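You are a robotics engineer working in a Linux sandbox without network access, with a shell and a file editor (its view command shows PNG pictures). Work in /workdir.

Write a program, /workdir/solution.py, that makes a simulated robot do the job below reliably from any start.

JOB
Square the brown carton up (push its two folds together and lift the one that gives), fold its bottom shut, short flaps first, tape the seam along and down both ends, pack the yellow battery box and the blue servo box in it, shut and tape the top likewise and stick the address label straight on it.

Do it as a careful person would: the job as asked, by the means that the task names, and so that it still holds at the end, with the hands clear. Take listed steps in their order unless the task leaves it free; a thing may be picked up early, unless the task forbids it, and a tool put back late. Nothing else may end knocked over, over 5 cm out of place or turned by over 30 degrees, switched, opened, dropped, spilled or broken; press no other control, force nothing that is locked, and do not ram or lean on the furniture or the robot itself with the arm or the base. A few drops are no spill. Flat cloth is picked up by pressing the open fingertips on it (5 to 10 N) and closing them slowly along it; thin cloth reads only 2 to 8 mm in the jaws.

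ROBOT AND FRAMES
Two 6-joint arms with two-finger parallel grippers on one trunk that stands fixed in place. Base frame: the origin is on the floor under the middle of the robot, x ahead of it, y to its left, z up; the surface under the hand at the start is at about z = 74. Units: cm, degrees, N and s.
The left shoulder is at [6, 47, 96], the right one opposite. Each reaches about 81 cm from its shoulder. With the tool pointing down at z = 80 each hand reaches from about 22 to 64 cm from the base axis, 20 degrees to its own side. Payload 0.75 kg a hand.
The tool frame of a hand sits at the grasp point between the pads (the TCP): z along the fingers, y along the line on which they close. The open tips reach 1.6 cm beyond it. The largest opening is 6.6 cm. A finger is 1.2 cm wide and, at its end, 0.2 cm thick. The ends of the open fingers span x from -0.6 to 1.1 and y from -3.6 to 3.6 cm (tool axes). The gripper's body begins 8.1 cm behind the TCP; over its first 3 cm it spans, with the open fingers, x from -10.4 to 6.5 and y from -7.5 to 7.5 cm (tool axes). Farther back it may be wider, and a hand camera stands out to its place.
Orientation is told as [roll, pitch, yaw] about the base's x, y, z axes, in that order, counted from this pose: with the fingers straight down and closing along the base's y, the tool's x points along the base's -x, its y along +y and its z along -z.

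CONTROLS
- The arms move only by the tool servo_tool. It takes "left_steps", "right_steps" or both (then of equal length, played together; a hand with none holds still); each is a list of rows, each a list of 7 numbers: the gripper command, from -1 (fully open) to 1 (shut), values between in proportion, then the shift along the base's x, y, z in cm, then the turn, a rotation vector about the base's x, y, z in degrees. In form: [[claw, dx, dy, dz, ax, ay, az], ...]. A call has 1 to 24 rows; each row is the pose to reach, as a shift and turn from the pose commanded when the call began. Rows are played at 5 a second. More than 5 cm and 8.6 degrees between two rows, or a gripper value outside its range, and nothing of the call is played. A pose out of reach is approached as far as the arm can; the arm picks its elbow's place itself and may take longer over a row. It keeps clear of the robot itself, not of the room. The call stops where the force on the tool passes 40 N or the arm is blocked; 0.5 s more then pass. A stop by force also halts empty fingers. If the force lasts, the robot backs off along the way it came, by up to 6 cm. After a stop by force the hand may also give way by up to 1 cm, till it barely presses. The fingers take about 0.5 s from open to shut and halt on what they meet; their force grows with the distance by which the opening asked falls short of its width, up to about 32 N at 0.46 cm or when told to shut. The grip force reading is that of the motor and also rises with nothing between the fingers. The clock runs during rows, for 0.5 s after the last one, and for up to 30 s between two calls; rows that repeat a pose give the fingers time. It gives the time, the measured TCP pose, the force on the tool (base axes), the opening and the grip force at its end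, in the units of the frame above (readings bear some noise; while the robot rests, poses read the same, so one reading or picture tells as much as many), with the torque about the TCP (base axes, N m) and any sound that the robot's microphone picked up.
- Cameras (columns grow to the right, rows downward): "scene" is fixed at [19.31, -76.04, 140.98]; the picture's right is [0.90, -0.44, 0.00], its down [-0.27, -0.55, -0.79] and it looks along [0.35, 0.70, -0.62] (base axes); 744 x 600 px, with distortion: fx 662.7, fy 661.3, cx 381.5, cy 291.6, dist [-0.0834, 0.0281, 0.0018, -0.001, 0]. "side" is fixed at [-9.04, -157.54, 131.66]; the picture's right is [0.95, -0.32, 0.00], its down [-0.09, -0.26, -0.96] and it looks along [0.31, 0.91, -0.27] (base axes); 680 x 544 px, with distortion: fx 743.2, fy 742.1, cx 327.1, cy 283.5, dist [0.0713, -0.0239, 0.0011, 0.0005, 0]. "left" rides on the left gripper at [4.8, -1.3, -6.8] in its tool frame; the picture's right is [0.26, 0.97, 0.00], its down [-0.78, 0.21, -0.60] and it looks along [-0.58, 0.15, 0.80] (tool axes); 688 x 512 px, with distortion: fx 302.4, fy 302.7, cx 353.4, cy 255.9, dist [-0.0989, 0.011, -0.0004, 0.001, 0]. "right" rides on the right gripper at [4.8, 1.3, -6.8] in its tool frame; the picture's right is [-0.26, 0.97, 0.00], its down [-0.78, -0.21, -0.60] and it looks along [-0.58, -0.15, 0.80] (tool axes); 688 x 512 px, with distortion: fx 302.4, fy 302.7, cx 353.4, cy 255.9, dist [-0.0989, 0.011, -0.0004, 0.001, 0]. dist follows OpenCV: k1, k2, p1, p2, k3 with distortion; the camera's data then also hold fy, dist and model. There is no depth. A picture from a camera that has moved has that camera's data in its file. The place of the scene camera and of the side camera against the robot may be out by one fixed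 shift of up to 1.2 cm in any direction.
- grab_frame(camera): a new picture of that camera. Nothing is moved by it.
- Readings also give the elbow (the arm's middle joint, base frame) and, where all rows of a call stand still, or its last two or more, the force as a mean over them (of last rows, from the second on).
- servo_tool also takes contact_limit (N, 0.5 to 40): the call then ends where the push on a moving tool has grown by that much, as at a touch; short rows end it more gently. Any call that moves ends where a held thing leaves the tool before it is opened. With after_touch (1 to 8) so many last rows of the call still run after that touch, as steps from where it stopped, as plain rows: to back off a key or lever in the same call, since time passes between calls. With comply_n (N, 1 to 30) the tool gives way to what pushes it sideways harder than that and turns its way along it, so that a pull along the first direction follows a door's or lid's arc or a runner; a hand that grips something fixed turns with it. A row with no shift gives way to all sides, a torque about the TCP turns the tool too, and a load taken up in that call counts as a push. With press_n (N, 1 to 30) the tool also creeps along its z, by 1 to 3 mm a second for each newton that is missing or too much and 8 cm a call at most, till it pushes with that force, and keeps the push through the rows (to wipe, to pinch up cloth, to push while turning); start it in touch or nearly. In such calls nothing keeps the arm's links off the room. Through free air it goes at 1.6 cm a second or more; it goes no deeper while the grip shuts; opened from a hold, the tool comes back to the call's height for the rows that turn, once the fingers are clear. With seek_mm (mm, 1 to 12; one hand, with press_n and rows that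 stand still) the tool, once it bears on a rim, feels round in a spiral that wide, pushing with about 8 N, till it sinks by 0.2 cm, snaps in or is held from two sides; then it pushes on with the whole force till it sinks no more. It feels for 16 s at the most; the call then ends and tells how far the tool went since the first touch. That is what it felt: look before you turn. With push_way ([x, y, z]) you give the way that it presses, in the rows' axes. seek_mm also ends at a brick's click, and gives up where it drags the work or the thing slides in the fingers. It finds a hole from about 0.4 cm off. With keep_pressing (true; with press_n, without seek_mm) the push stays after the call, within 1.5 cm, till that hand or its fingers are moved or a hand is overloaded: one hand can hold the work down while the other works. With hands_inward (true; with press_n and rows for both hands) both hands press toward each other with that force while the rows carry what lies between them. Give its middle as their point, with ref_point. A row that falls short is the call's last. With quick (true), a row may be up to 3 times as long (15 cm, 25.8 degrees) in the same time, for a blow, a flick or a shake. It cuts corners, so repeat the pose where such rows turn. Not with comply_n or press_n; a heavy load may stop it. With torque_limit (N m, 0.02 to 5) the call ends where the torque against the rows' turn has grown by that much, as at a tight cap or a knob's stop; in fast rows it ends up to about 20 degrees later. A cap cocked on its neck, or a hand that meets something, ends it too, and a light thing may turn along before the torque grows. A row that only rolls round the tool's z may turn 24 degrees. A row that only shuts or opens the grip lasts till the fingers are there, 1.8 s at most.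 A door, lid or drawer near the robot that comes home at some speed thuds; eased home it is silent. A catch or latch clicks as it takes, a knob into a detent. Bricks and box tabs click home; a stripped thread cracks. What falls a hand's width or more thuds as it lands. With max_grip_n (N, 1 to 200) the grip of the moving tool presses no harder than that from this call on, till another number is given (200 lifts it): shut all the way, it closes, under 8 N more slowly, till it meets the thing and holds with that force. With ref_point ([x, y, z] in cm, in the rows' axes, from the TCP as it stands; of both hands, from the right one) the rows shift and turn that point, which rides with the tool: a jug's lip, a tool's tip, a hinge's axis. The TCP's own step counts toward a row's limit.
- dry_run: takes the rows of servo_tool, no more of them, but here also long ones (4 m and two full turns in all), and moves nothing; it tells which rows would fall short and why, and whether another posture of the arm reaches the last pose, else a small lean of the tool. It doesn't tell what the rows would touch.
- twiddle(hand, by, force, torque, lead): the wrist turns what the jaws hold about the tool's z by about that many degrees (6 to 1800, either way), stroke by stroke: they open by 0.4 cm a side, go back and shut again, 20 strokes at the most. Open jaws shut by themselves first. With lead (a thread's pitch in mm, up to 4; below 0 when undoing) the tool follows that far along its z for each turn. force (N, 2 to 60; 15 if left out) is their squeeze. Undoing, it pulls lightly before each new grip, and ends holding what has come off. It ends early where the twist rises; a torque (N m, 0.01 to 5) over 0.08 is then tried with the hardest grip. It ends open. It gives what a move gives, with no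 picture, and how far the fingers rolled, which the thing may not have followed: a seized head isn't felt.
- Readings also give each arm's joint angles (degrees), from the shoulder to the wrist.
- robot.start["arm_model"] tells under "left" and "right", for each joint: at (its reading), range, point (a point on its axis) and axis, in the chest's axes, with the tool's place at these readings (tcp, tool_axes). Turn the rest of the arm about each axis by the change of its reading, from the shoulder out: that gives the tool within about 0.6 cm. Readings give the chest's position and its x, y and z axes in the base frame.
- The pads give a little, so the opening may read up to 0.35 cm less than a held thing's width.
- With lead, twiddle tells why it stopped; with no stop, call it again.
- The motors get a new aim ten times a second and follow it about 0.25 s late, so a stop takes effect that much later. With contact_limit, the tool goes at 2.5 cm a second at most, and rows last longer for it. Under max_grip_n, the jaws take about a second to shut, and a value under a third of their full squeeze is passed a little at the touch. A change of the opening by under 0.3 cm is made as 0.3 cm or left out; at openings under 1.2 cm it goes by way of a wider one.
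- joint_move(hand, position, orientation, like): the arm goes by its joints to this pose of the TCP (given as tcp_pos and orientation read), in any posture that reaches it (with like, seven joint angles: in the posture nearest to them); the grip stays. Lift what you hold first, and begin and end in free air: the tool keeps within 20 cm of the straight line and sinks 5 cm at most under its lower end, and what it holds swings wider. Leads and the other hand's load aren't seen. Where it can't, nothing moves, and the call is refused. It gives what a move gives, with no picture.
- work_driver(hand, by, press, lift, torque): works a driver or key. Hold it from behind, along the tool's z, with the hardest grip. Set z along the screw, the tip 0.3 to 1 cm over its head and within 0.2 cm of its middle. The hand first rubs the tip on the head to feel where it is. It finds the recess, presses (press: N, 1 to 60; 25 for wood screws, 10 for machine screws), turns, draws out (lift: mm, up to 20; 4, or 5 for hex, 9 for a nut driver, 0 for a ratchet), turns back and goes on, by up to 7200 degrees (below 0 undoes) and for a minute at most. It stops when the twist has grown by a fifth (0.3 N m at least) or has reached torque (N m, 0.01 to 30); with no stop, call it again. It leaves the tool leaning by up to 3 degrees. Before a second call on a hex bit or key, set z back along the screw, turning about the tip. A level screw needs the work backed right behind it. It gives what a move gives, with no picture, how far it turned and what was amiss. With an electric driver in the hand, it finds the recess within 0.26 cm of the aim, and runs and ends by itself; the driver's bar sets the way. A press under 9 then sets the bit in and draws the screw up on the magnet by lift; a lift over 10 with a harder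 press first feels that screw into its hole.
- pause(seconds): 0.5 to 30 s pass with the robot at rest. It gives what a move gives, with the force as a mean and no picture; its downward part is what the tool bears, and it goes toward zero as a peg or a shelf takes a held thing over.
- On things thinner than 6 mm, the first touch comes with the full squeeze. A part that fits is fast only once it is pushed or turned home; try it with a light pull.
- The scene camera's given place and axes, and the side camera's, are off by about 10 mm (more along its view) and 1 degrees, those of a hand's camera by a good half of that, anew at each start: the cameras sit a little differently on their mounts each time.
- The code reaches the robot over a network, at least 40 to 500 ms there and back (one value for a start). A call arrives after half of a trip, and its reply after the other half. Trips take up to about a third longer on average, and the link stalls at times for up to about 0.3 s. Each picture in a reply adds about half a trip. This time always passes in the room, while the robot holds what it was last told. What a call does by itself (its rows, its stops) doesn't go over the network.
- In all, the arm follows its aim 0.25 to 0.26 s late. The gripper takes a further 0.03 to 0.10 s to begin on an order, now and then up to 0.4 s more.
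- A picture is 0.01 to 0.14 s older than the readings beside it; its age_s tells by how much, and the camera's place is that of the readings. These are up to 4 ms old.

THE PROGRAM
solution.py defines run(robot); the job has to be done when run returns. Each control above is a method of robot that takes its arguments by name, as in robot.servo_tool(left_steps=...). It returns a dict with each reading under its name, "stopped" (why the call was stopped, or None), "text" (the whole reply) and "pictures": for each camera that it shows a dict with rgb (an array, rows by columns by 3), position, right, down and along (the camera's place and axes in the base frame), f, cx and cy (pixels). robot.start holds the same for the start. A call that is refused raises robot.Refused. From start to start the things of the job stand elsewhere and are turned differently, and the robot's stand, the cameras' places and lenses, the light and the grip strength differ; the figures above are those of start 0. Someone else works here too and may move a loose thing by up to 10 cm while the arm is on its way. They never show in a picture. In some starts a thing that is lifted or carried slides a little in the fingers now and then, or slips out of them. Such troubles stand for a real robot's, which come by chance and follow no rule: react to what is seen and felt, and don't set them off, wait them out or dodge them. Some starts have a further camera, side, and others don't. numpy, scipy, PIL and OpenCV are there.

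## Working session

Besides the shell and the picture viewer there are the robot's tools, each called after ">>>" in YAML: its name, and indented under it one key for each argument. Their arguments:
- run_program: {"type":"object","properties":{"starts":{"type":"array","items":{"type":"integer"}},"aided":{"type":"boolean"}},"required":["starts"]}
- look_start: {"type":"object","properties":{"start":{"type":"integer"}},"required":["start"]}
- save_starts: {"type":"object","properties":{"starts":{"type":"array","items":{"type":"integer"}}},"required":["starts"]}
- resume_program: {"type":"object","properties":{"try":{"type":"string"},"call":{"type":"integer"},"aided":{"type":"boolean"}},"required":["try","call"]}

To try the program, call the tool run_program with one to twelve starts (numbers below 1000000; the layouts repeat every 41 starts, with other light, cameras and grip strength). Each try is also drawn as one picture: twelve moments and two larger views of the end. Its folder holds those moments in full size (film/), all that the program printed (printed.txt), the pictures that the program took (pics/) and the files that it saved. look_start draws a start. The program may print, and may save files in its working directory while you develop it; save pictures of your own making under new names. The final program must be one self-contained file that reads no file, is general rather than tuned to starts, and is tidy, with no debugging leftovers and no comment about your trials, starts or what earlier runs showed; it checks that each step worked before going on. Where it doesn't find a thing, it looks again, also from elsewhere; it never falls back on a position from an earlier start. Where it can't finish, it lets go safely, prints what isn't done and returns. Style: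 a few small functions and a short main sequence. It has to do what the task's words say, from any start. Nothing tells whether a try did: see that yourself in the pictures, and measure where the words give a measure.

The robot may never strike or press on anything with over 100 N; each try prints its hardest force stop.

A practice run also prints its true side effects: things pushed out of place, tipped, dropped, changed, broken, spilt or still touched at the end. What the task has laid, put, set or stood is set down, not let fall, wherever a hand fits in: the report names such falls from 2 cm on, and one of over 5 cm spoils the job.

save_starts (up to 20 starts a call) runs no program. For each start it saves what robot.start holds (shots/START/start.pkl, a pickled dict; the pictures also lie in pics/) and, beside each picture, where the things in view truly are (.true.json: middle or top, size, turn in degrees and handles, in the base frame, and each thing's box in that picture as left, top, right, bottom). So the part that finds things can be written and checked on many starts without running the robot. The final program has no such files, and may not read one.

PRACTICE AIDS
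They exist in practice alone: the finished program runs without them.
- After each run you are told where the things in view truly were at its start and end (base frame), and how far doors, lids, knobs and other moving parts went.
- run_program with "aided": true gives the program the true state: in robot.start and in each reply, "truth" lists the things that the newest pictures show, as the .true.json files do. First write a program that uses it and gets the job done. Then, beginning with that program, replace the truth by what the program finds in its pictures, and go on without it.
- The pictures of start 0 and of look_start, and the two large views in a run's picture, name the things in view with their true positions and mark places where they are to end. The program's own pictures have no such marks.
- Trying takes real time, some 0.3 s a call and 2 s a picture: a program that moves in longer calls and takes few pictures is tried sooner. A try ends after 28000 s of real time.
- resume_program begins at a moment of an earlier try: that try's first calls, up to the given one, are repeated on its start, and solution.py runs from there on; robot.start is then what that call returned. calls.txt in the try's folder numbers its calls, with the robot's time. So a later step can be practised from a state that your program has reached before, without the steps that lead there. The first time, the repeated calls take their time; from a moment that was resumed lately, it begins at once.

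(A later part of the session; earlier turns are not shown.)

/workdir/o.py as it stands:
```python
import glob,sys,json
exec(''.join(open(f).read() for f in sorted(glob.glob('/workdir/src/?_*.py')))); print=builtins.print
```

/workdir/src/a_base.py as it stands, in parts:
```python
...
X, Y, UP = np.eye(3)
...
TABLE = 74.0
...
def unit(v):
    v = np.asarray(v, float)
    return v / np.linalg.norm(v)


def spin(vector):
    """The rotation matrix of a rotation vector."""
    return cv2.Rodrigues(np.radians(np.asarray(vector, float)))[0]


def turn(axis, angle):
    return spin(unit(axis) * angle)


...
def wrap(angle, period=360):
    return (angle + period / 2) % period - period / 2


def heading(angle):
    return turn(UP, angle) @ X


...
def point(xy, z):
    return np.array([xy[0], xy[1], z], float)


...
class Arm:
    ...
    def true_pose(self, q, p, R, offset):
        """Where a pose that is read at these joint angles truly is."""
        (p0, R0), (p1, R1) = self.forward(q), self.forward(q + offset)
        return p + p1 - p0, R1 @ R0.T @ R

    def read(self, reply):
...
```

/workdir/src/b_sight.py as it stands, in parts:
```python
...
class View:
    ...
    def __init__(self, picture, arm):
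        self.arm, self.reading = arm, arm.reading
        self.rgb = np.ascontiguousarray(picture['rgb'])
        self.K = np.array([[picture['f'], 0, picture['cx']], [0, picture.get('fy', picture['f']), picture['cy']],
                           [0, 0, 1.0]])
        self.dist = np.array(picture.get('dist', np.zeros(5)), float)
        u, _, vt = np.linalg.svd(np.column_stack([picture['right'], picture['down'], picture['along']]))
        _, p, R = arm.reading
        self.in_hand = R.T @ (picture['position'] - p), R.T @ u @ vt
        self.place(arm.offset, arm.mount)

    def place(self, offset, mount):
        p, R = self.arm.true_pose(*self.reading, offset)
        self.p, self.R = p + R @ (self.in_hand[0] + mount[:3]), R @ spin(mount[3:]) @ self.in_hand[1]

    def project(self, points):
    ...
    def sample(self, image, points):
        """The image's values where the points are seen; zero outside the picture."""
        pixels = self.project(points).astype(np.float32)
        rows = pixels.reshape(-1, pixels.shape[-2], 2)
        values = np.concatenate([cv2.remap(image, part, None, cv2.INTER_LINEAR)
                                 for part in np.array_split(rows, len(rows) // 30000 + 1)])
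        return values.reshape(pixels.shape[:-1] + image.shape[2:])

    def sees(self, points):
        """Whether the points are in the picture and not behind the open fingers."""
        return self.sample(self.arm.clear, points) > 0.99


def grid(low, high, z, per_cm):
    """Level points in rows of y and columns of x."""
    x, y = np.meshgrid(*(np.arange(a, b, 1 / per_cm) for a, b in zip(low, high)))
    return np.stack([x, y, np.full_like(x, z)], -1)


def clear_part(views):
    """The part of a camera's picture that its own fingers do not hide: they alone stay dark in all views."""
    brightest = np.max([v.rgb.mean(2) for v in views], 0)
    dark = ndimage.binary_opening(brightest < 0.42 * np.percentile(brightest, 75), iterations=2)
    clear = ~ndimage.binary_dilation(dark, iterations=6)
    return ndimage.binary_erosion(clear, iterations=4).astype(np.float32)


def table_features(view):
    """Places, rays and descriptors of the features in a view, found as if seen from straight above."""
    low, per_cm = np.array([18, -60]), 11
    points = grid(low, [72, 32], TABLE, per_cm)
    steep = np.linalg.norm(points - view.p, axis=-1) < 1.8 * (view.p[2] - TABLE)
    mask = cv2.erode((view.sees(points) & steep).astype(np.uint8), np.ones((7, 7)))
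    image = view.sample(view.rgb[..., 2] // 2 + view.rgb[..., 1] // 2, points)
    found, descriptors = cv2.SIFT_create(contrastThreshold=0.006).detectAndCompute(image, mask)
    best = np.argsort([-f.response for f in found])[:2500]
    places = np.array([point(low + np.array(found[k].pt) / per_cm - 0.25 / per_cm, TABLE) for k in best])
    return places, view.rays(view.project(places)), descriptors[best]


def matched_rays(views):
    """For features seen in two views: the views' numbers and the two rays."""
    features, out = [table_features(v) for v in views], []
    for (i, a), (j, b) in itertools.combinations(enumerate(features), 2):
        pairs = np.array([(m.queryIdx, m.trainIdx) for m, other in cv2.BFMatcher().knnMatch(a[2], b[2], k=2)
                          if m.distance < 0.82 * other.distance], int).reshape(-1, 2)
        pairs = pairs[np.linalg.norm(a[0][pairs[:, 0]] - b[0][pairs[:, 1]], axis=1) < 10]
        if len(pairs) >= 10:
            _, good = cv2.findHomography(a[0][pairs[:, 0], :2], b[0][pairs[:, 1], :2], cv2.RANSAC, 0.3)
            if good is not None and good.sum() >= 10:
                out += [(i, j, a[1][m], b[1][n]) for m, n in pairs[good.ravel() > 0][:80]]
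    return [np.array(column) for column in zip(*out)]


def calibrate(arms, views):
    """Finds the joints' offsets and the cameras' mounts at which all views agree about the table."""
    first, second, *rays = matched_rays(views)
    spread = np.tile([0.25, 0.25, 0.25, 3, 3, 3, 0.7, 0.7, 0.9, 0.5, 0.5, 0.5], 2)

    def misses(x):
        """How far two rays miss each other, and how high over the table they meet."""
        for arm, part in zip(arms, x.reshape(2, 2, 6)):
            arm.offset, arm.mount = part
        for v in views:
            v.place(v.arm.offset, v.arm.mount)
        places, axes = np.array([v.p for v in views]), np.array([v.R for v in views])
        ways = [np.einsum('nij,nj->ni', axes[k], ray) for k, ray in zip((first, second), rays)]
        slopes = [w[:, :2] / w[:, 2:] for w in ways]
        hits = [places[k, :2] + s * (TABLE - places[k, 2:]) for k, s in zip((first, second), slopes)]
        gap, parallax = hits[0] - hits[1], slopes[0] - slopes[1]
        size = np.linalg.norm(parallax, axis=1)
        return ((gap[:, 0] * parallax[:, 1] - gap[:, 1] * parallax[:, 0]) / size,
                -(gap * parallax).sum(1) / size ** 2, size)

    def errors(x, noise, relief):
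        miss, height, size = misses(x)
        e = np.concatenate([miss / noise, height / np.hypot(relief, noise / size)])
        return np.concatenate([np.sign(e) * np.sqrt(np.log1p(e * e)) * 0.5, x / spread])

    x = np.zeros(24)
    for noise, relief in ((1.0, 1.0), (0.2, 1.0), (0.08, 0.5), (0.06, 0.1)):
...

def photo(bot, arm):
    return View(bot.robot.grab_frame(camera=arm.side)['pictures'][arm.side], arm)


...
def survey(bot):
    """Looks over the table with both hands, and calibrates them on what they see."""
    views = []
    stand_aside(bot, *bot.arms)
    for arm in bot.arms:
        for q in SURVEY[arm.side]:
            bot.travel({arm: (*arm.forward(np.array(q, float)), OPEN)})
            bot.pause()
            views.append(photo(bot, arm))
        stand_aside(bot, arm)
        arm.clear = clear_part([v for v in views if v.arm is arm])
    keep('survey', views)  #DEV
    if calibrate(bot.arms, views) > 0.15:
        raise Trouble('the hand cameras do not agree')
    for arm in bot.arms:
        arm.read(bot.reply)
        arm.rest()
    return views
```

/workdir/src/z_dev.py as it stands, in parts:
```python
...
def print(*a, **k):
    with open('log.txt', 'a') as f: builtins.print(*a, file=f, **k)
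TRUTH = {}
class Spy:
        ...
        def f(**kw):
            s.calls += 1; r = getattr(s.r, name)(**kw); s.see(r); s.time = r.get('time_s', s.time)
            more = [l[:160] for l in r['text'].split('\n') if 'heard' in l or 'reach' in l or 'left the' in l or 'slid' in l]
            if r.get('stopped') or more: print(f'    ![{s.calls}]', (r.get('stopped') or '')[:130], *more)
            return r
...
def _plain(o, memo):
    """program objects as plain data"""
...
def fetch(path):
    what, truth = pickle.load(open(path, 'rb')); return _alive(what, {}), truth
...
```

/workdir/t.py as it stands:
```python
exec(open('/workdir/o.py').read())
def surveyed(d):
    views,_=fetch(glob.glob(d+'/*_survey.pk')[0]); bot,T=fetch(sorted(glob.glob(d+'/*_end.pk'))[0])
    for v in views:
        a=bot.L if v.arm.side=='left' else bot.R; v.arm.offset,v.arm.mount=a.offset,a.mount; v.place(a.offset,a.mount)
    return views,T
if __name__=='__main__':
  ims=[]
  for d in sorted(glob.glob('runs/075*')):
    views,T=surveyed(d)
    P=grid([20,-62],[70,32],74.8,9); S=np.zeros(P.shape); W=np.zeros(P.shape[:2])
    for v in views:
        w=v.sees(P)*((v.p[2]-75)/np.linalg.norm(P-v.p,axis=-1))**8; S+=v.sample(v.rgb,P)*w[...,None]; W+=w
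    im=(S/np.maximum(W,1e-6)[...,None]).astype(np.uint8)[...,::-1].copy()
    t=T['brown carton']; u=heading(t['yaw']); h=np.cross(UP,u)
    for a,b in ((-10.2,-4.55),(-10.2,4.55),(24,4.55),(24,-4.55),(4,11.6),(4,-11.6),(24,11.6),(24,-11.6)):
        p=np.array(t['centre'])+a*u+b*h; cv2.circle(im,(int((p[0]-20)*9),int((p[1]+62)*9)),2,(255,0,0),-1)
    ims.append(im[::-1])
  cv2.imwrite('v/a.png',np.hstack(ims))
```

View /workdir/v/a.png

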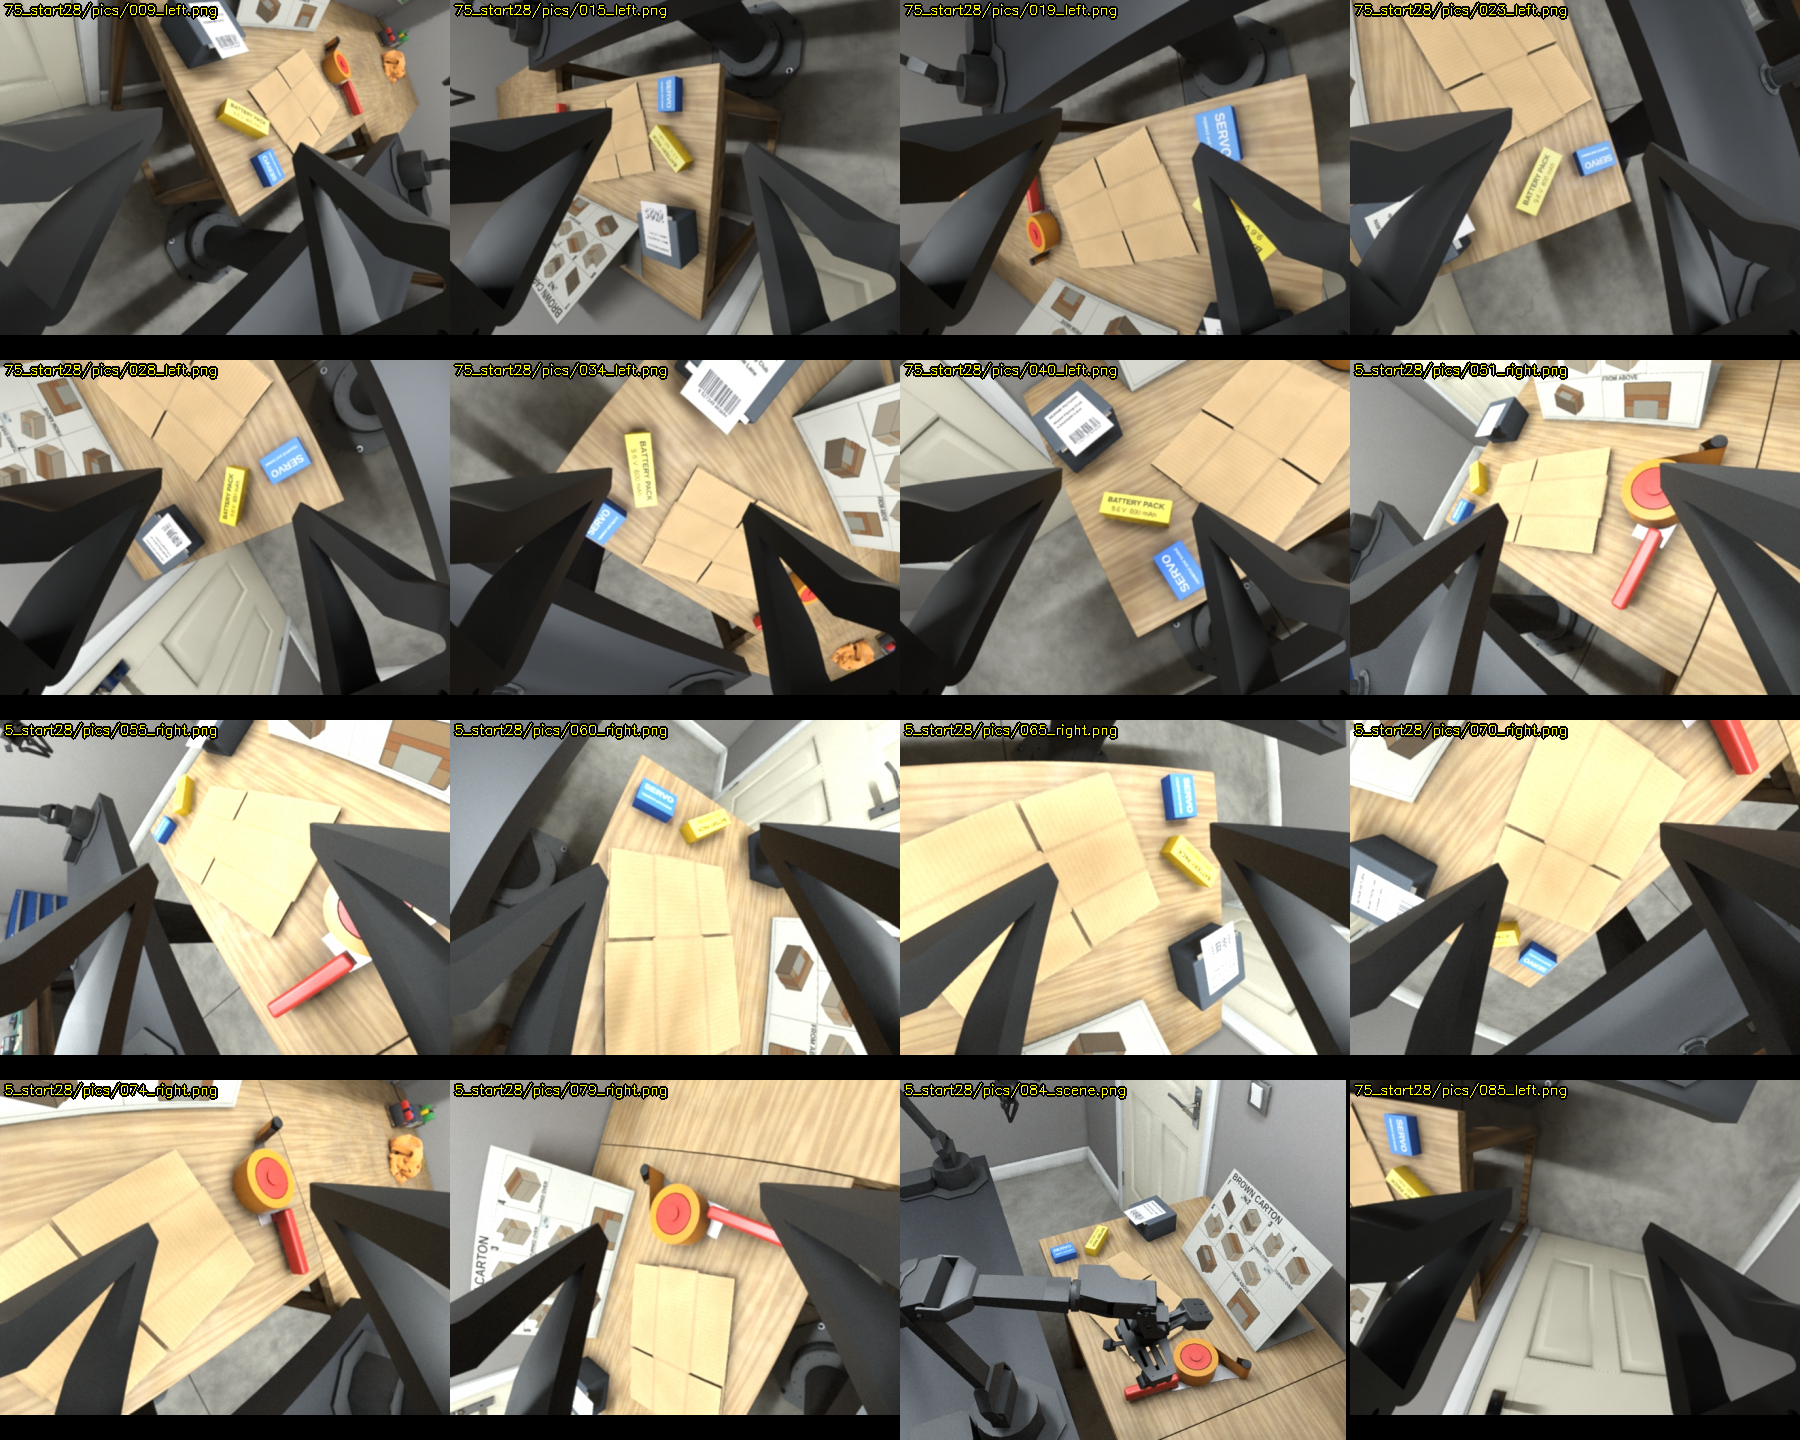

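```bash
cd /workdir && cat > t6.py <<'EOF'
exec(open('/workdir/t.py').read().split("if __name__")[0])
ims=[]
for d in ('runs/075_start28','runs/075_start13','runs/075_start21'):
  views,T=surveyed(d)
  for v in (views[9],views[6]):
    p,R=v.arm.true_pose(*v.reading,v.arm.offset); med=np.percentile([w.rgb for w in views if w.arm.side==v.arm.side],70,axis=0).astype(np.uint8)
    im=np.ascontiguousarray(med[...,::-1])
    for s in (-1,1):
        H=np.array([[-0.6,3.3,0],[1.1,3.3,0],[-0.6,3.7,0],[1.1,3.7,0],[1.2,3.3,-1.5],[3.2,3.3,-7],[-3.2,3.3,-7],[3.2,5.2,-7],[-3.2,5.2,-7]])*[1,s,1]
        for a,b in itertools.combinations(H,2):
            L=v.project(p+(a+np.linspace(0,1,30)[:,None]*(b-a))@R.T); cv2.polylines(im,[L.astype(np.int32)],False,(0,255,0),1)
    ims.append(cv2.resize(im,None,fx=.8,fy=.8))
cv2.imwrite('v/a.png',np.vstack([np.hstack(ims[0::2]),np.hstack(ims[1::2])]))
EOF
python3 t6.py
```

```text
(no output)
```

View /workdir/v/a.png

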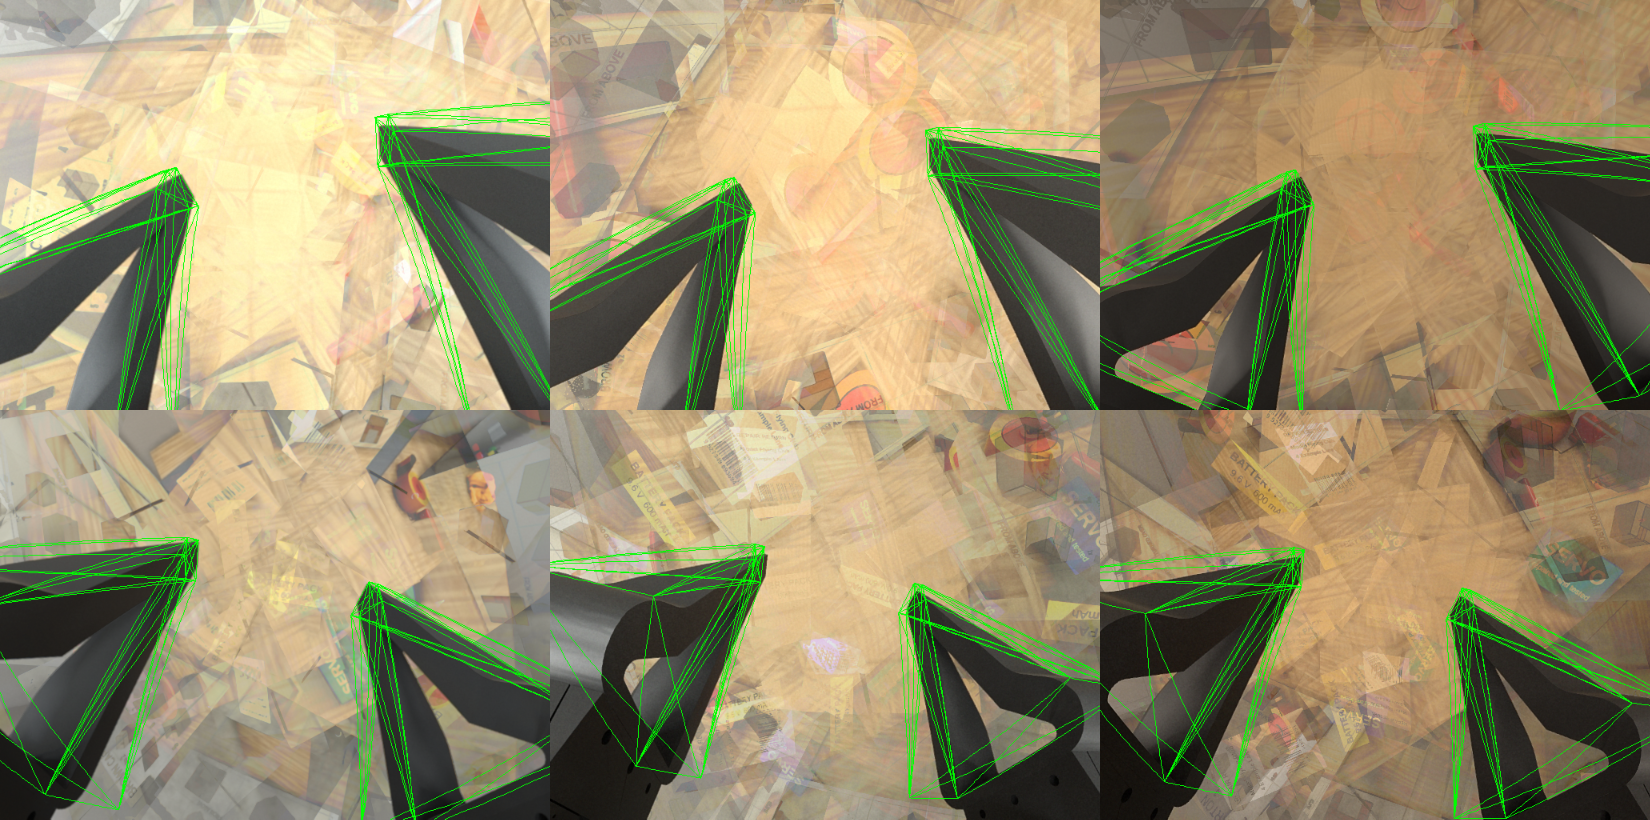

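```bash
cd /workdir && python3 - <<'EOF'
s=open('src/b_sight.py').read()
s=s.replace('''        self.arm, self.reading = arm, arm.reading
''','''        self.arm, self.reading, self.width = arm, arm.reading, arm.width
''')
s=s.replace('''        self.place(arm.offset, arm.mount)

    def place(self, offset, mount):
        p, R = self.arm.true_pose(*self.reading, offset)
        self.p, self.R = p + R @ (self.in_hand[0] + mount[:3]), R @ spin(mount[3:]) @ self.in_hand[1]
''','''        self.place()

    def place(self):
        """Puts the camera where the arm's calibration says it is."""
        p, R = self.hand = self.arm.true_pose(*self.reading, self.arm.offset)
        self.p = p + R @ (self.in_hand[0] + self.arm.mount[:3])
        self.R = R @ spin(self.arm.mount[3:]) @ self.in_hand[1]
        self.cache = {}
''')
a=s.index('    def sees('); b=s.index('def grid(')
s=s[:a]+'''    def clear(self):
        """A mask of the picture without its rim and the hand's own fingers."""
        if 'clear' not in self.cache:
            mask = np.ones(self.rgb.shape[:2], np.float32)
            for side in (-1, 1):
                outline = (FINGER + self.width / 2 * Y) * [1, side, 1]
                pixels = self.project(self.hand[0] + outline @ self.hand[1].T)
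                pixels = np.concatenate([pixels, pixels[-4:] + [side * 150, 400], pixels[-4:] + [0, 400]])
                cv2.fillConvexPoly(mask, cv2.convexHull(pixels.astype(np.int32)), 0)
            self.cache['clear'] = cv2.erode(mask, np.ones((11, 11)), borderValue=0)
        return self.cache['clear']

    def sees(self, points):
        return self.sample(self.clear(), points) > 0.99

    def edges(self, blur):
        return self.cache.setdefault(blur, None) if blur in self.cache else self.cache.setdefault(
            blur, edge_field(self.rgb, self.clear(), blur))


'''+s[b:]
a=s.index('def clear_part('); b=s.index('def table_features(')
s=s[:a]+s[b:]
a=s.index('def matched_rays('); b=s.index('def photo(')
s=s[:a]+'''def matched_rays(views):
    """For features that look alike in two views: the views' numbers, the rays, and whether they fit a plane."""
    features, out = [table_features(v) for v in views], []
    for (i, a), (j, b) in itertools.combinations(enumerate(features), 2):
        pairs = np.array([(m.queryIdx, m.trainIdx) for m, other in cv2.BFMatcher().knnMatch(a[2], b[2], k=2)
                          if m.distance < 0.85 * other.distance], int).reshape(-1, 2)
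        pairs = pairs[np.linalg.norm(a[0][pairs[:, 0]] - b[0][pairs[:, 1]], axis=1) < 10]
        if len(pairs) >= 10:
            good = cv2.findHomography(a[0][pairs[:, 0], :2], b[0][pairs[:, 1], :2], cv2.RANSAC, 0.3)[1].ravel()
            out += [(i, j, a[1][m], b[1][n], bool(g) and good.sum() >= 12) for (m, n), g in zip(pairs, good)]
    return [np.array(column) for column in zip(*out)]


def calibrate(arms, views):
    """Finds the joints' offsets and the cameras' mounts at which all views agree. Gives what is left of the error."""
    first, second, first_ray, second_ray, use = matched_rays(views)
    spread = np.tile([1, 0.25, 0.25, 3, 3, 3, 0.7, 0.7, 0.9, 0.5, 0.5, 0.5], 2)

    def meeting(x):
        """How far each two rays miss each other, how high over the table they meet, and at what angle."""
        for arm, part in zip(arms, x.reshape(2, 2, 6)):
            arm.offset, arm.mount = part
        for v in views:
            v.place()
        places, axes = np.array([v.p for v in views]), np.array([v.R for v in views])
        ways = [np.einsum('nij,nj->ni', axes[k], ray) for k, ray in ((first, first_ray), (second, second_ray))]
        slopes = [w[:, :2] / w[:, 2:] for w in ways]
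        hits = [places[k, :2] + s * (TABLE - places[k, 2:]) for k, s in zip((first, second), slopes)]
        gap, parallax = hits[0] - hits[1], slopes[0] - slopes[1]
        angle = np.linalg.norm(parallax, axis=1)
        return ((gap[:, 0] * parallax[:, 1] - gap[:, 1] * parallax[:, 0]) / angle,
                -(gap * parallax).sum(1) / angle ** 2, angle)

    def errors(x, noise, use, level):
        miss, height, angle = meeting(x)
        e = np.concatenate([miss[use], (height * angle)[level]]) / noise
        return np.concatenate([np.sign(e) * np.sqrt(np.log1p(e * e)) * 0.5, x / spread])

    x, level = np.zeros(24), np.zeros_like(use)
    for noise in (1.0, 0.2, 0.1, 0.07, 0.07):
        x = least_squares(errors, x, args=(noise, use, level), x_scale=spread, max_nfev=10).x
        miss, height, angle = meeting(x)
        if noise < 1:
            use = (np.abs(miss) < 0.3) & (height > -1.5) & (height < 12)
            heights = np.arange(-1.5, 1.5, 0.02)
            density = np.exp(-((height[use & (angle > 0.3), None] - heights) / 0.15) ** 2).sum(0)
            peaks = (density == ndimage.maximum_filter1d(density, 31)) & (density > 0.35 * density.max())
            level = use & (np.abs(height - heights[peaks][0]) < 0.2 + 0.05 / angle) & (angle > 0.2)
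    print('CAL', use.sum(), level.sum(), np.bincount(np.r_[first[use], second[use]]), np.median(np.abs(miss[use])).round(3), heights[peaks], '\\n', x.reshape(2, 12))  #DEV
    return np.median(np.abs(miss[use]))


'''+s[b:]
s=s.replace('''        arm.clear = clear_part([v for v in views if v.arm is arm])
''','').replace('> 0.15:','> 0.1:')
s=s.replace('''ASIDE =''','''FINGER = np.array([[-0.6, 0, 0], [1.1, 0, 0], [-0.6, 0.4, 0], [1.1, 0.4, 0],
                   [3.2, 0, -7], [-3.2, 0, -7], [3.2, 1.9, -7], [-3.2, 1.9, -7]])
ASIDE =''')
s=s.replace('''        return self.cache.setdefault(blur, None) if blur in self.cache else self.cache.setdefault(
            blur, edge_field(self.rgb, self.clear(), blur))
''','''        if blur not in self.cache:
            self.cache[blur] = edge_field(self.rgb, self.clear(), blur)
        return self.cache[blur]
''')
open('src/b_sight.py','w').write(s)
EOF
cat > src/c_fit.py <<'EOF'


# ---------------------------------------------------------------- fitting shapes to pictures

def edge_field(rgb, clear, blur):
    """Where a picture has edges and which way they run: the cosine and sine of twice their normal's angle."""
    image = cv2.GaussianBlur(np.log(rgb.astype(np.float32) + 15), (0, 0), 0.8)
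    dy, dx = np.gradient(image, axis=(0, 1))
    energy = cv2.GaussianBlur((dx * dx + dy * dy).mean(2), (0, 0), 1.6) + 0.009 ** 2
    field = np.stack([(dx * dx - dy * dy).mean(2), (2 * dx * dy).mean(2)], -1) * (clear / energy)[..., None]
    return cv2.GaussianBlur(field, (0, 0), blur) * np.float32(np.sqrt(1 + blur ** 2 / 2))


def hidden(eye, points, faces):
    """Which points the faces (parallelograms) hide from the eye."""
    a, b = faces[:, 1] - faces[:, 0], faces[:, 3] - faces[:, 0]
    frames = np.linalg.inv(np.stack([a, b, np.cross(a, b) / np.linalg.norm(np.cross(a, b), axis=1)[:, None]], -1))
    e = np.einsum('fij,fj->fi', frames, eye - faces[:, 0])
    p = np.einsum('fij,nfj->nfi', frames, points[:, None] - faces[:, 0])
    t = e[:, 2] / (e[:, 2] - p[..., 2] + 1e-9)
    hit = e[:, :2] + t[..., None] * (p[..., :2] - e[:, :2])
    return ((t > 0) & (t < 0.998) & (hit > 0).all(-1) & (hit < 1).all(-1)).any(1)


def agreement(views, shape, guess, spacing):
    """A function that tells how well the shape's edges lie on the views' edges, for many poses near the guess."""
    faces = shape(guess[None])[0]
    ends = np.roll(faces, -1, 1).reshape(-1, 3)
    counts = np.round(np.linalg.norm(ends - faces.reshape(-1, 3), axis=1) / spacing).astype(int)
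    edge = np.repeat(np.arange(len(counts)), counts)
    part = np.concatenate([(np.arange(n) + 0.5) / max(n, 1) for n in counts])[:, None]

    def marks(x):
        faces = shape(x)
        a, b = (f.reshape(len(x), -1, 3)[:, edge] for f in (faces, np.roll(faces, -1, 2)))
        return (a + part * (b - a)).astype(np.float32), (b - a).astype(np.float32)

    points = marks(guess[None])[0][0]
    shown = [v.sees(points) & ~hidden(v.p, points, faces) for v in views]

    def score(x, blur):
        points, ways = marks(x)
        total = np.zeros(len(x))
        for v, seen in zip(views, shown):
            if seen.any():
                here = v.project(points[:, seen])
                dx, dy = np.moveaxis(v.project(points[:, seen] + 0.02 * ways[:, seen]) - here, -1, 0)
                field = cv2.remap(v.edges(blur), here.astype(np.float32), None, cv2.INTER_LINEAR)
                total += ((field[..., 0] * (dy * dy - dx * dx) - field[..., 1] * 2 * dx * dy)
                          / (dx * dx + dy * dy + 1e-9)).sum(1)
        return total / max(np.sum(shown), 20)

    return score


def fit(views, shape, guess, spread, spacing=1.5):
    """The pose near the guess at which the shape fits the views best, and how well it fits."""
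    random, guess, spread = np.random.default_rng(0), np.array(guess, float), np.array(spread, float)
    crowd = guess + spread * random.normal(size=(1200, len(guess)))
    for blur, rounds in ((5, 5), (2, 6), (0.6, 6)):
        score = agreement(views, shape, crowd[:20].mean(0) if blur < 5 else guess, spacing)
        for _ in range(rounds):
            crowd = crowd[np.argsort(-score(crowd, blur))[:40]]
            a, b, c = crowd[random.integers(0, 40, (3, 200))]
            steps = spread * random.normal(size=a.shape) * (random.random(a.shape) < 0.4) * 0.1 * blur
            crowd = np.concatenate([crowd, a + 0.6 * (b - c) + steps * random.random((200, 1))])
    scores = score(crowd, 0.6)
    return crowd[scores.argmax()], scores.max()


def placed(faces, x):
    """Faces put on the table at the places and turns x[:, :3]."""
    c, s = (f(np.radians(x[:, 2]))[:, None, None] for f in (np.cos, np.sin))
    along, across, up = np.moveaxis(faces + np.zeros((len(x), 1, 1, 1)), -1, 0)
    return np.stack([x[:, 0, None, None] + c * along - s * across, x[:, 1, None, None] + s * along + c * across,
                     TABLE + up], -1)


def face(corner, a, b):
    corner, a, b = np.broadcast_arrays(corner, a, b)
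    return np.stack([corner, corner + a, corner + a + b, corner + b], -2)


def block(size, middle=(0, 0), foot=0.0):
    """The top and the sides of a block."""
    a, b, c = np.diag(size)
    low = point(middle, foot) - (a + b) / 2
    return np.array([face(low + c, a, b), face(low, a, c), face(low + b, a, c), face(low, b, c), face(low + a, b, c)])


def mosaic(views, images, points):
    """The views' images at the points, blended so that the steepest views count most."""
    weights = np.array([v.sees(points) * ((v.p[2] - points[..., 2]) / np.linalg.norm(points - v.p, axis=-1)) ** 4
                        for v in views])
    values = np.array([v.sample(image, points) for v, image in zip(views, images)])
    return np.einsum('vij,vij...->ij...', weights / (weights.sum(0) + 0.02), values)
EOF
cat > t7.py <<'EOF'
exec(open('/workdir/o.py').read())
for d in sorted(glob.glob('runs/075*')):
    views,T=fetch(glob.glob(d+'/*_survey.pk')[0]); _,T=fetch(sorted(glob.glob(d+'/*_end.pk'))[0]); arms=views[0].arm,views[-1].arm
    for v in views: v.width=6.6; v.place()
    t=time.time(); calibrate(arms,views); print(time.time()-t)
    pickle.dump((_plain(views,{}),T),open(d+'/cal.pk2','wb'))
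EOF
python3 t7.py
```

```text
CAL 4066 1223 [603 601 624 655 595 453 920 534 512 569 618 482 427 539] 0.06 [0.   1.18] 
 [[ 1.33  0.21  0.36 -4.4   0.51  0.56  0.44 -0.45 -0.91 -0.17  0.09  0.03]
 [ 0.54  0.36 -0.34 -0.94  1.48  1.75 -0.4  -0.14  1.08  0.08 -0.35  0.04]]
12.7130868434906
CAL 5574 1274 [ 649  493 1112 1294 1268 1022 1243  304  453  749  922  779  345  515] 0.042 [0.04 1.14] 
 [[-0.51 -0.09  0.11 -0.9   1.41  2.89 -0.76  0.41  1.18 -0.34  0.16 -0.16]
 [ 1.45  0.29 -0.52 -1.04 -2.16 -1.32 -0.45 -0.14 -0.3  -0.51 -0.9   0.01]]
9.463013648986816
CAL 4806 1341 [680 762 634 882 613 505 830 519 636 642 876 866 515 652] 0.055 [0.   1.14] 
 [[ 1.08  0.11 -0.   -2.08 -1.46 -1.51  0.42  0.13 -0.31  0.38  0.44  0.15]
 [ 0.25  0.    0.27 -1.32 -0.41  2.14 -0.3  -0.16  0.33  0.26 -0.2   0.12]]
12.796600103378296
CAL 4216 1149 [ 474  486  756  948  956  647 1041  495  452  622  587  507  192  269] 0.057 [-0.02  1.12] 
 [[-0.84  0.06 -0.1   2.8   0.59 -2.42 -0.26  0.18  0.03  0.24 -0.27  0.19]
 [-1.98 -0.18  0.57  4.51 -0.33 -1.64 -1.01  0.01  1.11  0.47  0.39  0.01]]
9.328500747680664
```

```bash
cd /workdir && python3 - <<'EOF'
s=open('src/c_fit.py').read()
s=s.replace("def fit(views, shape, guess, spread, spacing=1.5):","def fit(views, shape, guess, spread, tries=1200, spacing=1.5):").replace("size=(1200,","size=(tries,")
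s+='''

class Plan:
    """The table from straight above, pieced together from views at one height; shapes are fitted to it roughly."""
    low, high, per_cm, p = np.array([16, -86]), np.array([76, 38]), 4, np.array([45, 0, 1e4])

    def __init__(self, views, height):
        self.views, self.points = views, grid(self.low, self.high, TABLE + height, self.per_cm)
        self.rgb = mosaic(views, [cv2.GaussianBlur(v.rgb, (0, 0), 1) for v in views], self.points)

    def project(self, points):
        return (points[..., :2] - self.low) * self.per_cm

    def sees(self, points):
        return np.ones(points.shape[:-1], bool)

    def edges(self, blur):
        return edge_field(self.rgb, 1.0, blur).astype(np.float32)
'''
open('src/c_fit.py','w').write(s)
EOF
cat > src/d_things.py <<'EOF'


# ---------------------------------------------------------------- the things

CARD, FLAP = 0.35, 7.0
LENGTH, WIDTH, HEIGHT = 20.0, 14.0, 9.1         # inside the carton
BOXES = {'yellow': (11.0, 3.5, 3.5), 'blue': (7.0, 4.8, 2.8)}


def tube(corner_angle, upper, lower=None):
    """The carton's faces about its middle, its length along x. Flaps go round from the one at -y, 0 is straight."""
    a = np.radians(corner_angle)
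    side = np.column_stack([np.cos(a), np.sin(a), 0 * a])
    corner, faces = -LENGTH / 2 * X - WIDTH / 2 * side, []
    for k, way in enumerate((X + 0 * side, side, -X + 0 * side, -side)):
        length, half = (WIDTH, HEIGHT / 2 - CARD) if k % 2 else (LENGTH, HEIGHT / 2)
        out = np.cross(way, UP)
        faces.append(face(corner + CARD * out - half * UP, length * way, 2 * half * UP))
        for end, flaps in ((UP, upper), (-UP, lower)):
            if flaps is not None:
                c, s = (f(np.radians(flaps))[..., k, None] for f in (np.cos, np.sin))
                faces.append(face(corner + 0.3 * way + half * end + CARD * (c * out + s * end),
                                  (length - 0.6) * way, FLAP * (c * end - s * out)))
        corner = corner + length * way
    return np.stack(faces, 1)


def lying_carton(x, near_flap=0.0):
    """x: the middle of the long wall that is on the table, its heading, and the corner angle."""
    a = np.radians(x[:, 3])[:, None, None]
    along, up, across = np.moveaxis(tube(x[:, 3], np.zeros(4), np.array([0, 0, near_flap, 0])), -1, 0)
    return placed(np.stack([along + WIDTH / 2 * np.cos(a), across, up + WIDTH / 2 * np.sin(a) + CARD], -1), x)


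def ring(middle, radius, height):
    corners = [point(middle, height) + radius * heading(a) for a in range(0, 361, 24)]
    return np.array([face(a, b - a, 0.02 * unit(np.cross(UP, b - a))) for a, b in zip(corners, corners[1:])])


GUN = np.concatenate([block((12.4, 2.2, 3.4), (-9.2, -1.7), 1.2), ring((3.2, 0.8), 5.4, 5.3), ring((3.2, 0.8), 3.8, 5.5)])
FEEDER = np.concatenate([block((12, 10, 7.4), (0, 3.5)), block((7.6, 11.4, 7.5))[:1]])


def tint(view, colour):
    """How much each pixel has that colour, from 0 to 1."""
    r, g, b = np.moveaxis(np.log(cv2.GaussianBlur(view.rgb, (0, 0), 1).astype(np.float32) + 8), -1, 0)
    lead = {'yellow': g - b - 1.6 * np.abs(r - g) - 0.3, 'blue': b - r - 0.4, 'red': r - 2 * g + b - 0.3}[colour]
    return np.clip(lead / 0.15, 0, 1) * (view.rgb.max(2) > 45)


def blobs(views, colour, height):
    """The patches of that colour at that height: middle, heading, length and width of each."""
    points = grid(Plan.low, Plan.high, TABLE + height, 4)
    mask = ndimage.binary_closing(mosaic(views, [tint(v, colour) for v in views], points) > 0.5, iterations=2)
    labels, count = ndimage.label(ndimage.binary_opening(ndimage.binary_fill_holes(mask), iterations=2))
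    out = []
    for k in range(1, count + 1):
        middle, sides, angle = cv2.minAreaRect(points[labels == k][:, :2].astype(np.float32))
        out.append((*middle, angle + 90 * (sides[1] > sides[0]), max(sides), min(sides)))
    return np.reshape(out, (-1, 5))


def best_fit(views, faces, guesses, least):
    """The pose at which these faces fit best, tried from each guess; None where none fits well."""
    fits = [fit(views, lambda x: placed(faces, x), guess, (0.5, 0.5, 5), 500, 0.8) for guess in guesses]
    print('   fits', *[f'{x} {s:.2f}' for x, s in fits])  #DEV
    pose, score = max(fits, key=lambda f: f[1], default=(None, 0))
    return pose if score > least else None


def find_box(views, colour):
    size = BOXES[colour]
    found = blobs(views, colour, size[2])
    likely = (found[:, 3] > 0.6 * size[0]) & (found[:, 3] < size[0] + 4) & (found[:, 4] < size[1] + 3)
    return best_fit(views, block(size), [g + [0, 0, t] for g in found[likely, :3] for t in (0, 90)[:1 + (size[1] > 4)]], 0.2)


def find_gun(views):
    """The gun by its long red handle, which points toward the robot."""
    handles = [(*g[:2], wrap(g[2], 180)) for g in blobs(views, 'red', 4) if 8 < g[3] < 24 and g[4] < 5]
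    return best_fit(views, GUN, [(*(g[:2] + turn(UP, g[2])[:2, :2] @ [9.2, 1.7]), g[2]) for g in handles], 0.2)


def find_label(views):
    shape = FEEDER
    rough = fit([Plan(views, 7.5)], lambda x: placed(shape[[0, -1]], x), (56, 12, -90), (5, 8, 14), 12000)[0]
    return best_fit(views, shape, [rough], 0.2)


def find_flat_carton(views):
    def shape(x):
        return lying_carton(np.column_stack([x, np.full(len(x), 2.0)]))

    rough = fit([Plan(views, 1)], shape, (40, -9, -90), (7, 8, 28), 20000)[0]
    pose, score = fit(views, shape, rough, (0.4, 0.4, 1.5), 300)
    print('   carton', rough, pose, score)  #DEV
    return pose if score > 0.1 else None
EOF
cat >> src/z_dev.py <<'EOF'
def draw(v, faces, im=None):
    im = v.rgb[..., ::-1].copy() if im is None else im
    for f in faces:
        for a, b in zip(f, np.roll(f, -1, 0)):
            P = a + np.linspace(0, 1, max(2, int(np.linalg.norm(b - a) * 2)))[:, None] * (b - a)
            for u in v.project(P)[~hidden(v.p, P, faces)]: cv2.circle(im, tuple(np.round(u * 8).astype(int)), 6, (0, 160, 0), -1, cv2.LINE_AA, 3)
    return im
def tpose(name, T=None):
    t = (T or TRUTH).get(name); return None if t is None else np.array([*t['centre'][:2], t['yaw']])
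EOF
cat > t8.py <<'EOF'
exec(open('/workdir/o.py').read())
ims=[]
for d in sorted(glob.glob('runs/075*')):
    views,T=fetch(d+'/cal.pk2'); [v.place() for v in views]; F=[]
    for n,f,sh in (('brown carton',find_flat_carton,None),('red tape gun',find_gun,GUN),('address label',find_label,FEEDER),('yellow battery box',lambda v:find_box(v,'yellow'),block(BOXES['yellow'])),('blue servo box',lambda v:find_box(v,'blue'),block(BOXES['blue']))):
        t=time.time(); x=f(views); print(d[-7:],n,None if x is None else wrap(x-tpose(n,T),180),round(time.time()-t,1))
        if x is not None: F.append(placed(sh,x[None])[0] if sh is not None else lying_carton(np.r_[x,2][None])[0])
    if d[-2:] in ('13','28'):
      for v in (views[4],views[5],views[11]):
        im=None
        for f in F: im=draw(v,f,im)
        ims.append(im)
cv2.imwrite('v/a.png',np.vstack([np.hstack(ims[:3]),np.hstack(ims[3:])]))
EOF
python3 t8.py
```

```text
   carton [ 36.46   2.43 -89.98] [ 36.3    2.37 -89.78] 0.8380720698711219
start13 brown carton [-0.8   0.07  0.22] 4.0
   fits [ 42.98 -31.25  -0.29] 1.00
start13 red tape gun [0.08 0.25 0.71] 1.3
   fits [  50.45   19.44 -102.23] 0.78
start13 address label [-1.45  0.44 -0.23] 1.0
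   fits
start13 yellow battery box None 0.4
   fits [29.69 22.31 24.08] 1.32 [ 29.1   20.83 113.53] 0.45
start13 blue servo box [-0.61  0.21  0.08] 1.0
   carton [ 50.01 -17.42 -99.8 ] [ 49.85 -17.37 -99.63] 0.8657285111946762
start16 brown carton [0.15 0.93 1.37] 3.6
   fits [ 44.33 -49.11  14.12] 0.56
start16 red tape gun [0.83 2.09 7.12] 0.8
   fits [ 48.65   2.12 -96.97] 0.94
start16 address label [-0.05  0.92  1.03] 1.2
   fits [35.42 -0.28  5.49] 1.42
start16 yellow battery box [0.12 0.62 1.49] 0.9
   fits [35.55  9.23  4.31] 1.35 [36.78  8.2  95.3 ] 0.43
start16 blue servo box [-0.05  0.63  1.31] 1.1
   carton [ 41.47  -5.64 -51.88] [ 41.57  -5.52 -51.83] 0.9054439442042443
start21 brown carton [ 0.17 -0.02  0.17] 3.9
   fits [ 50.94 -35.18  -5.05] 1.07
start21 red tape gun [ 0.34 -0.08 -0.05] 1.2
   fits [ 55.32  18.48 -86.66] 1.11
start21 address label [ 0.12 -0.12 -0.66] 0.9
   fits [45.36 17.83 89.27] 1.47
start21 yellow battery box [ 0.16 -0.07 -0.73] 0.7
   fits [33.   15.31 43.91] 1.44 [ 32.99  13.73 134.27] 0.61
start21 blue servo box [ 0.1   0.01 -0.09] 1.1
   carton [ 41.1  -11.83 -73.92] [ 40.91 -11.84 -73.76] 0.752019017296104
start28 brown carton [-0.39 -0.14  0.24] 3.8
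   fits [ 46.45 -45.25  -2.41] 0.86
start28 red tape gun [0.05 0.15 0.59] 0.8
   fits [ 58.96   7.63 -81.1 ] 0.90
start28 address label [-0.84 -0.47 -0.1 ] 1.0
   fits [ 50.61 -47.39  29.39] 0.34 [42.84  6.93 48.15] 1.18
start28 yellow battery box [-0.16 -0.27  0.15] 0.9
   fits [ 31.59   6.03 182.21] 1.02 [ 33.63   7.88 254.12] 0.22
start28 blue servo box [-0.01 -0.27  0.21] 1.0
```

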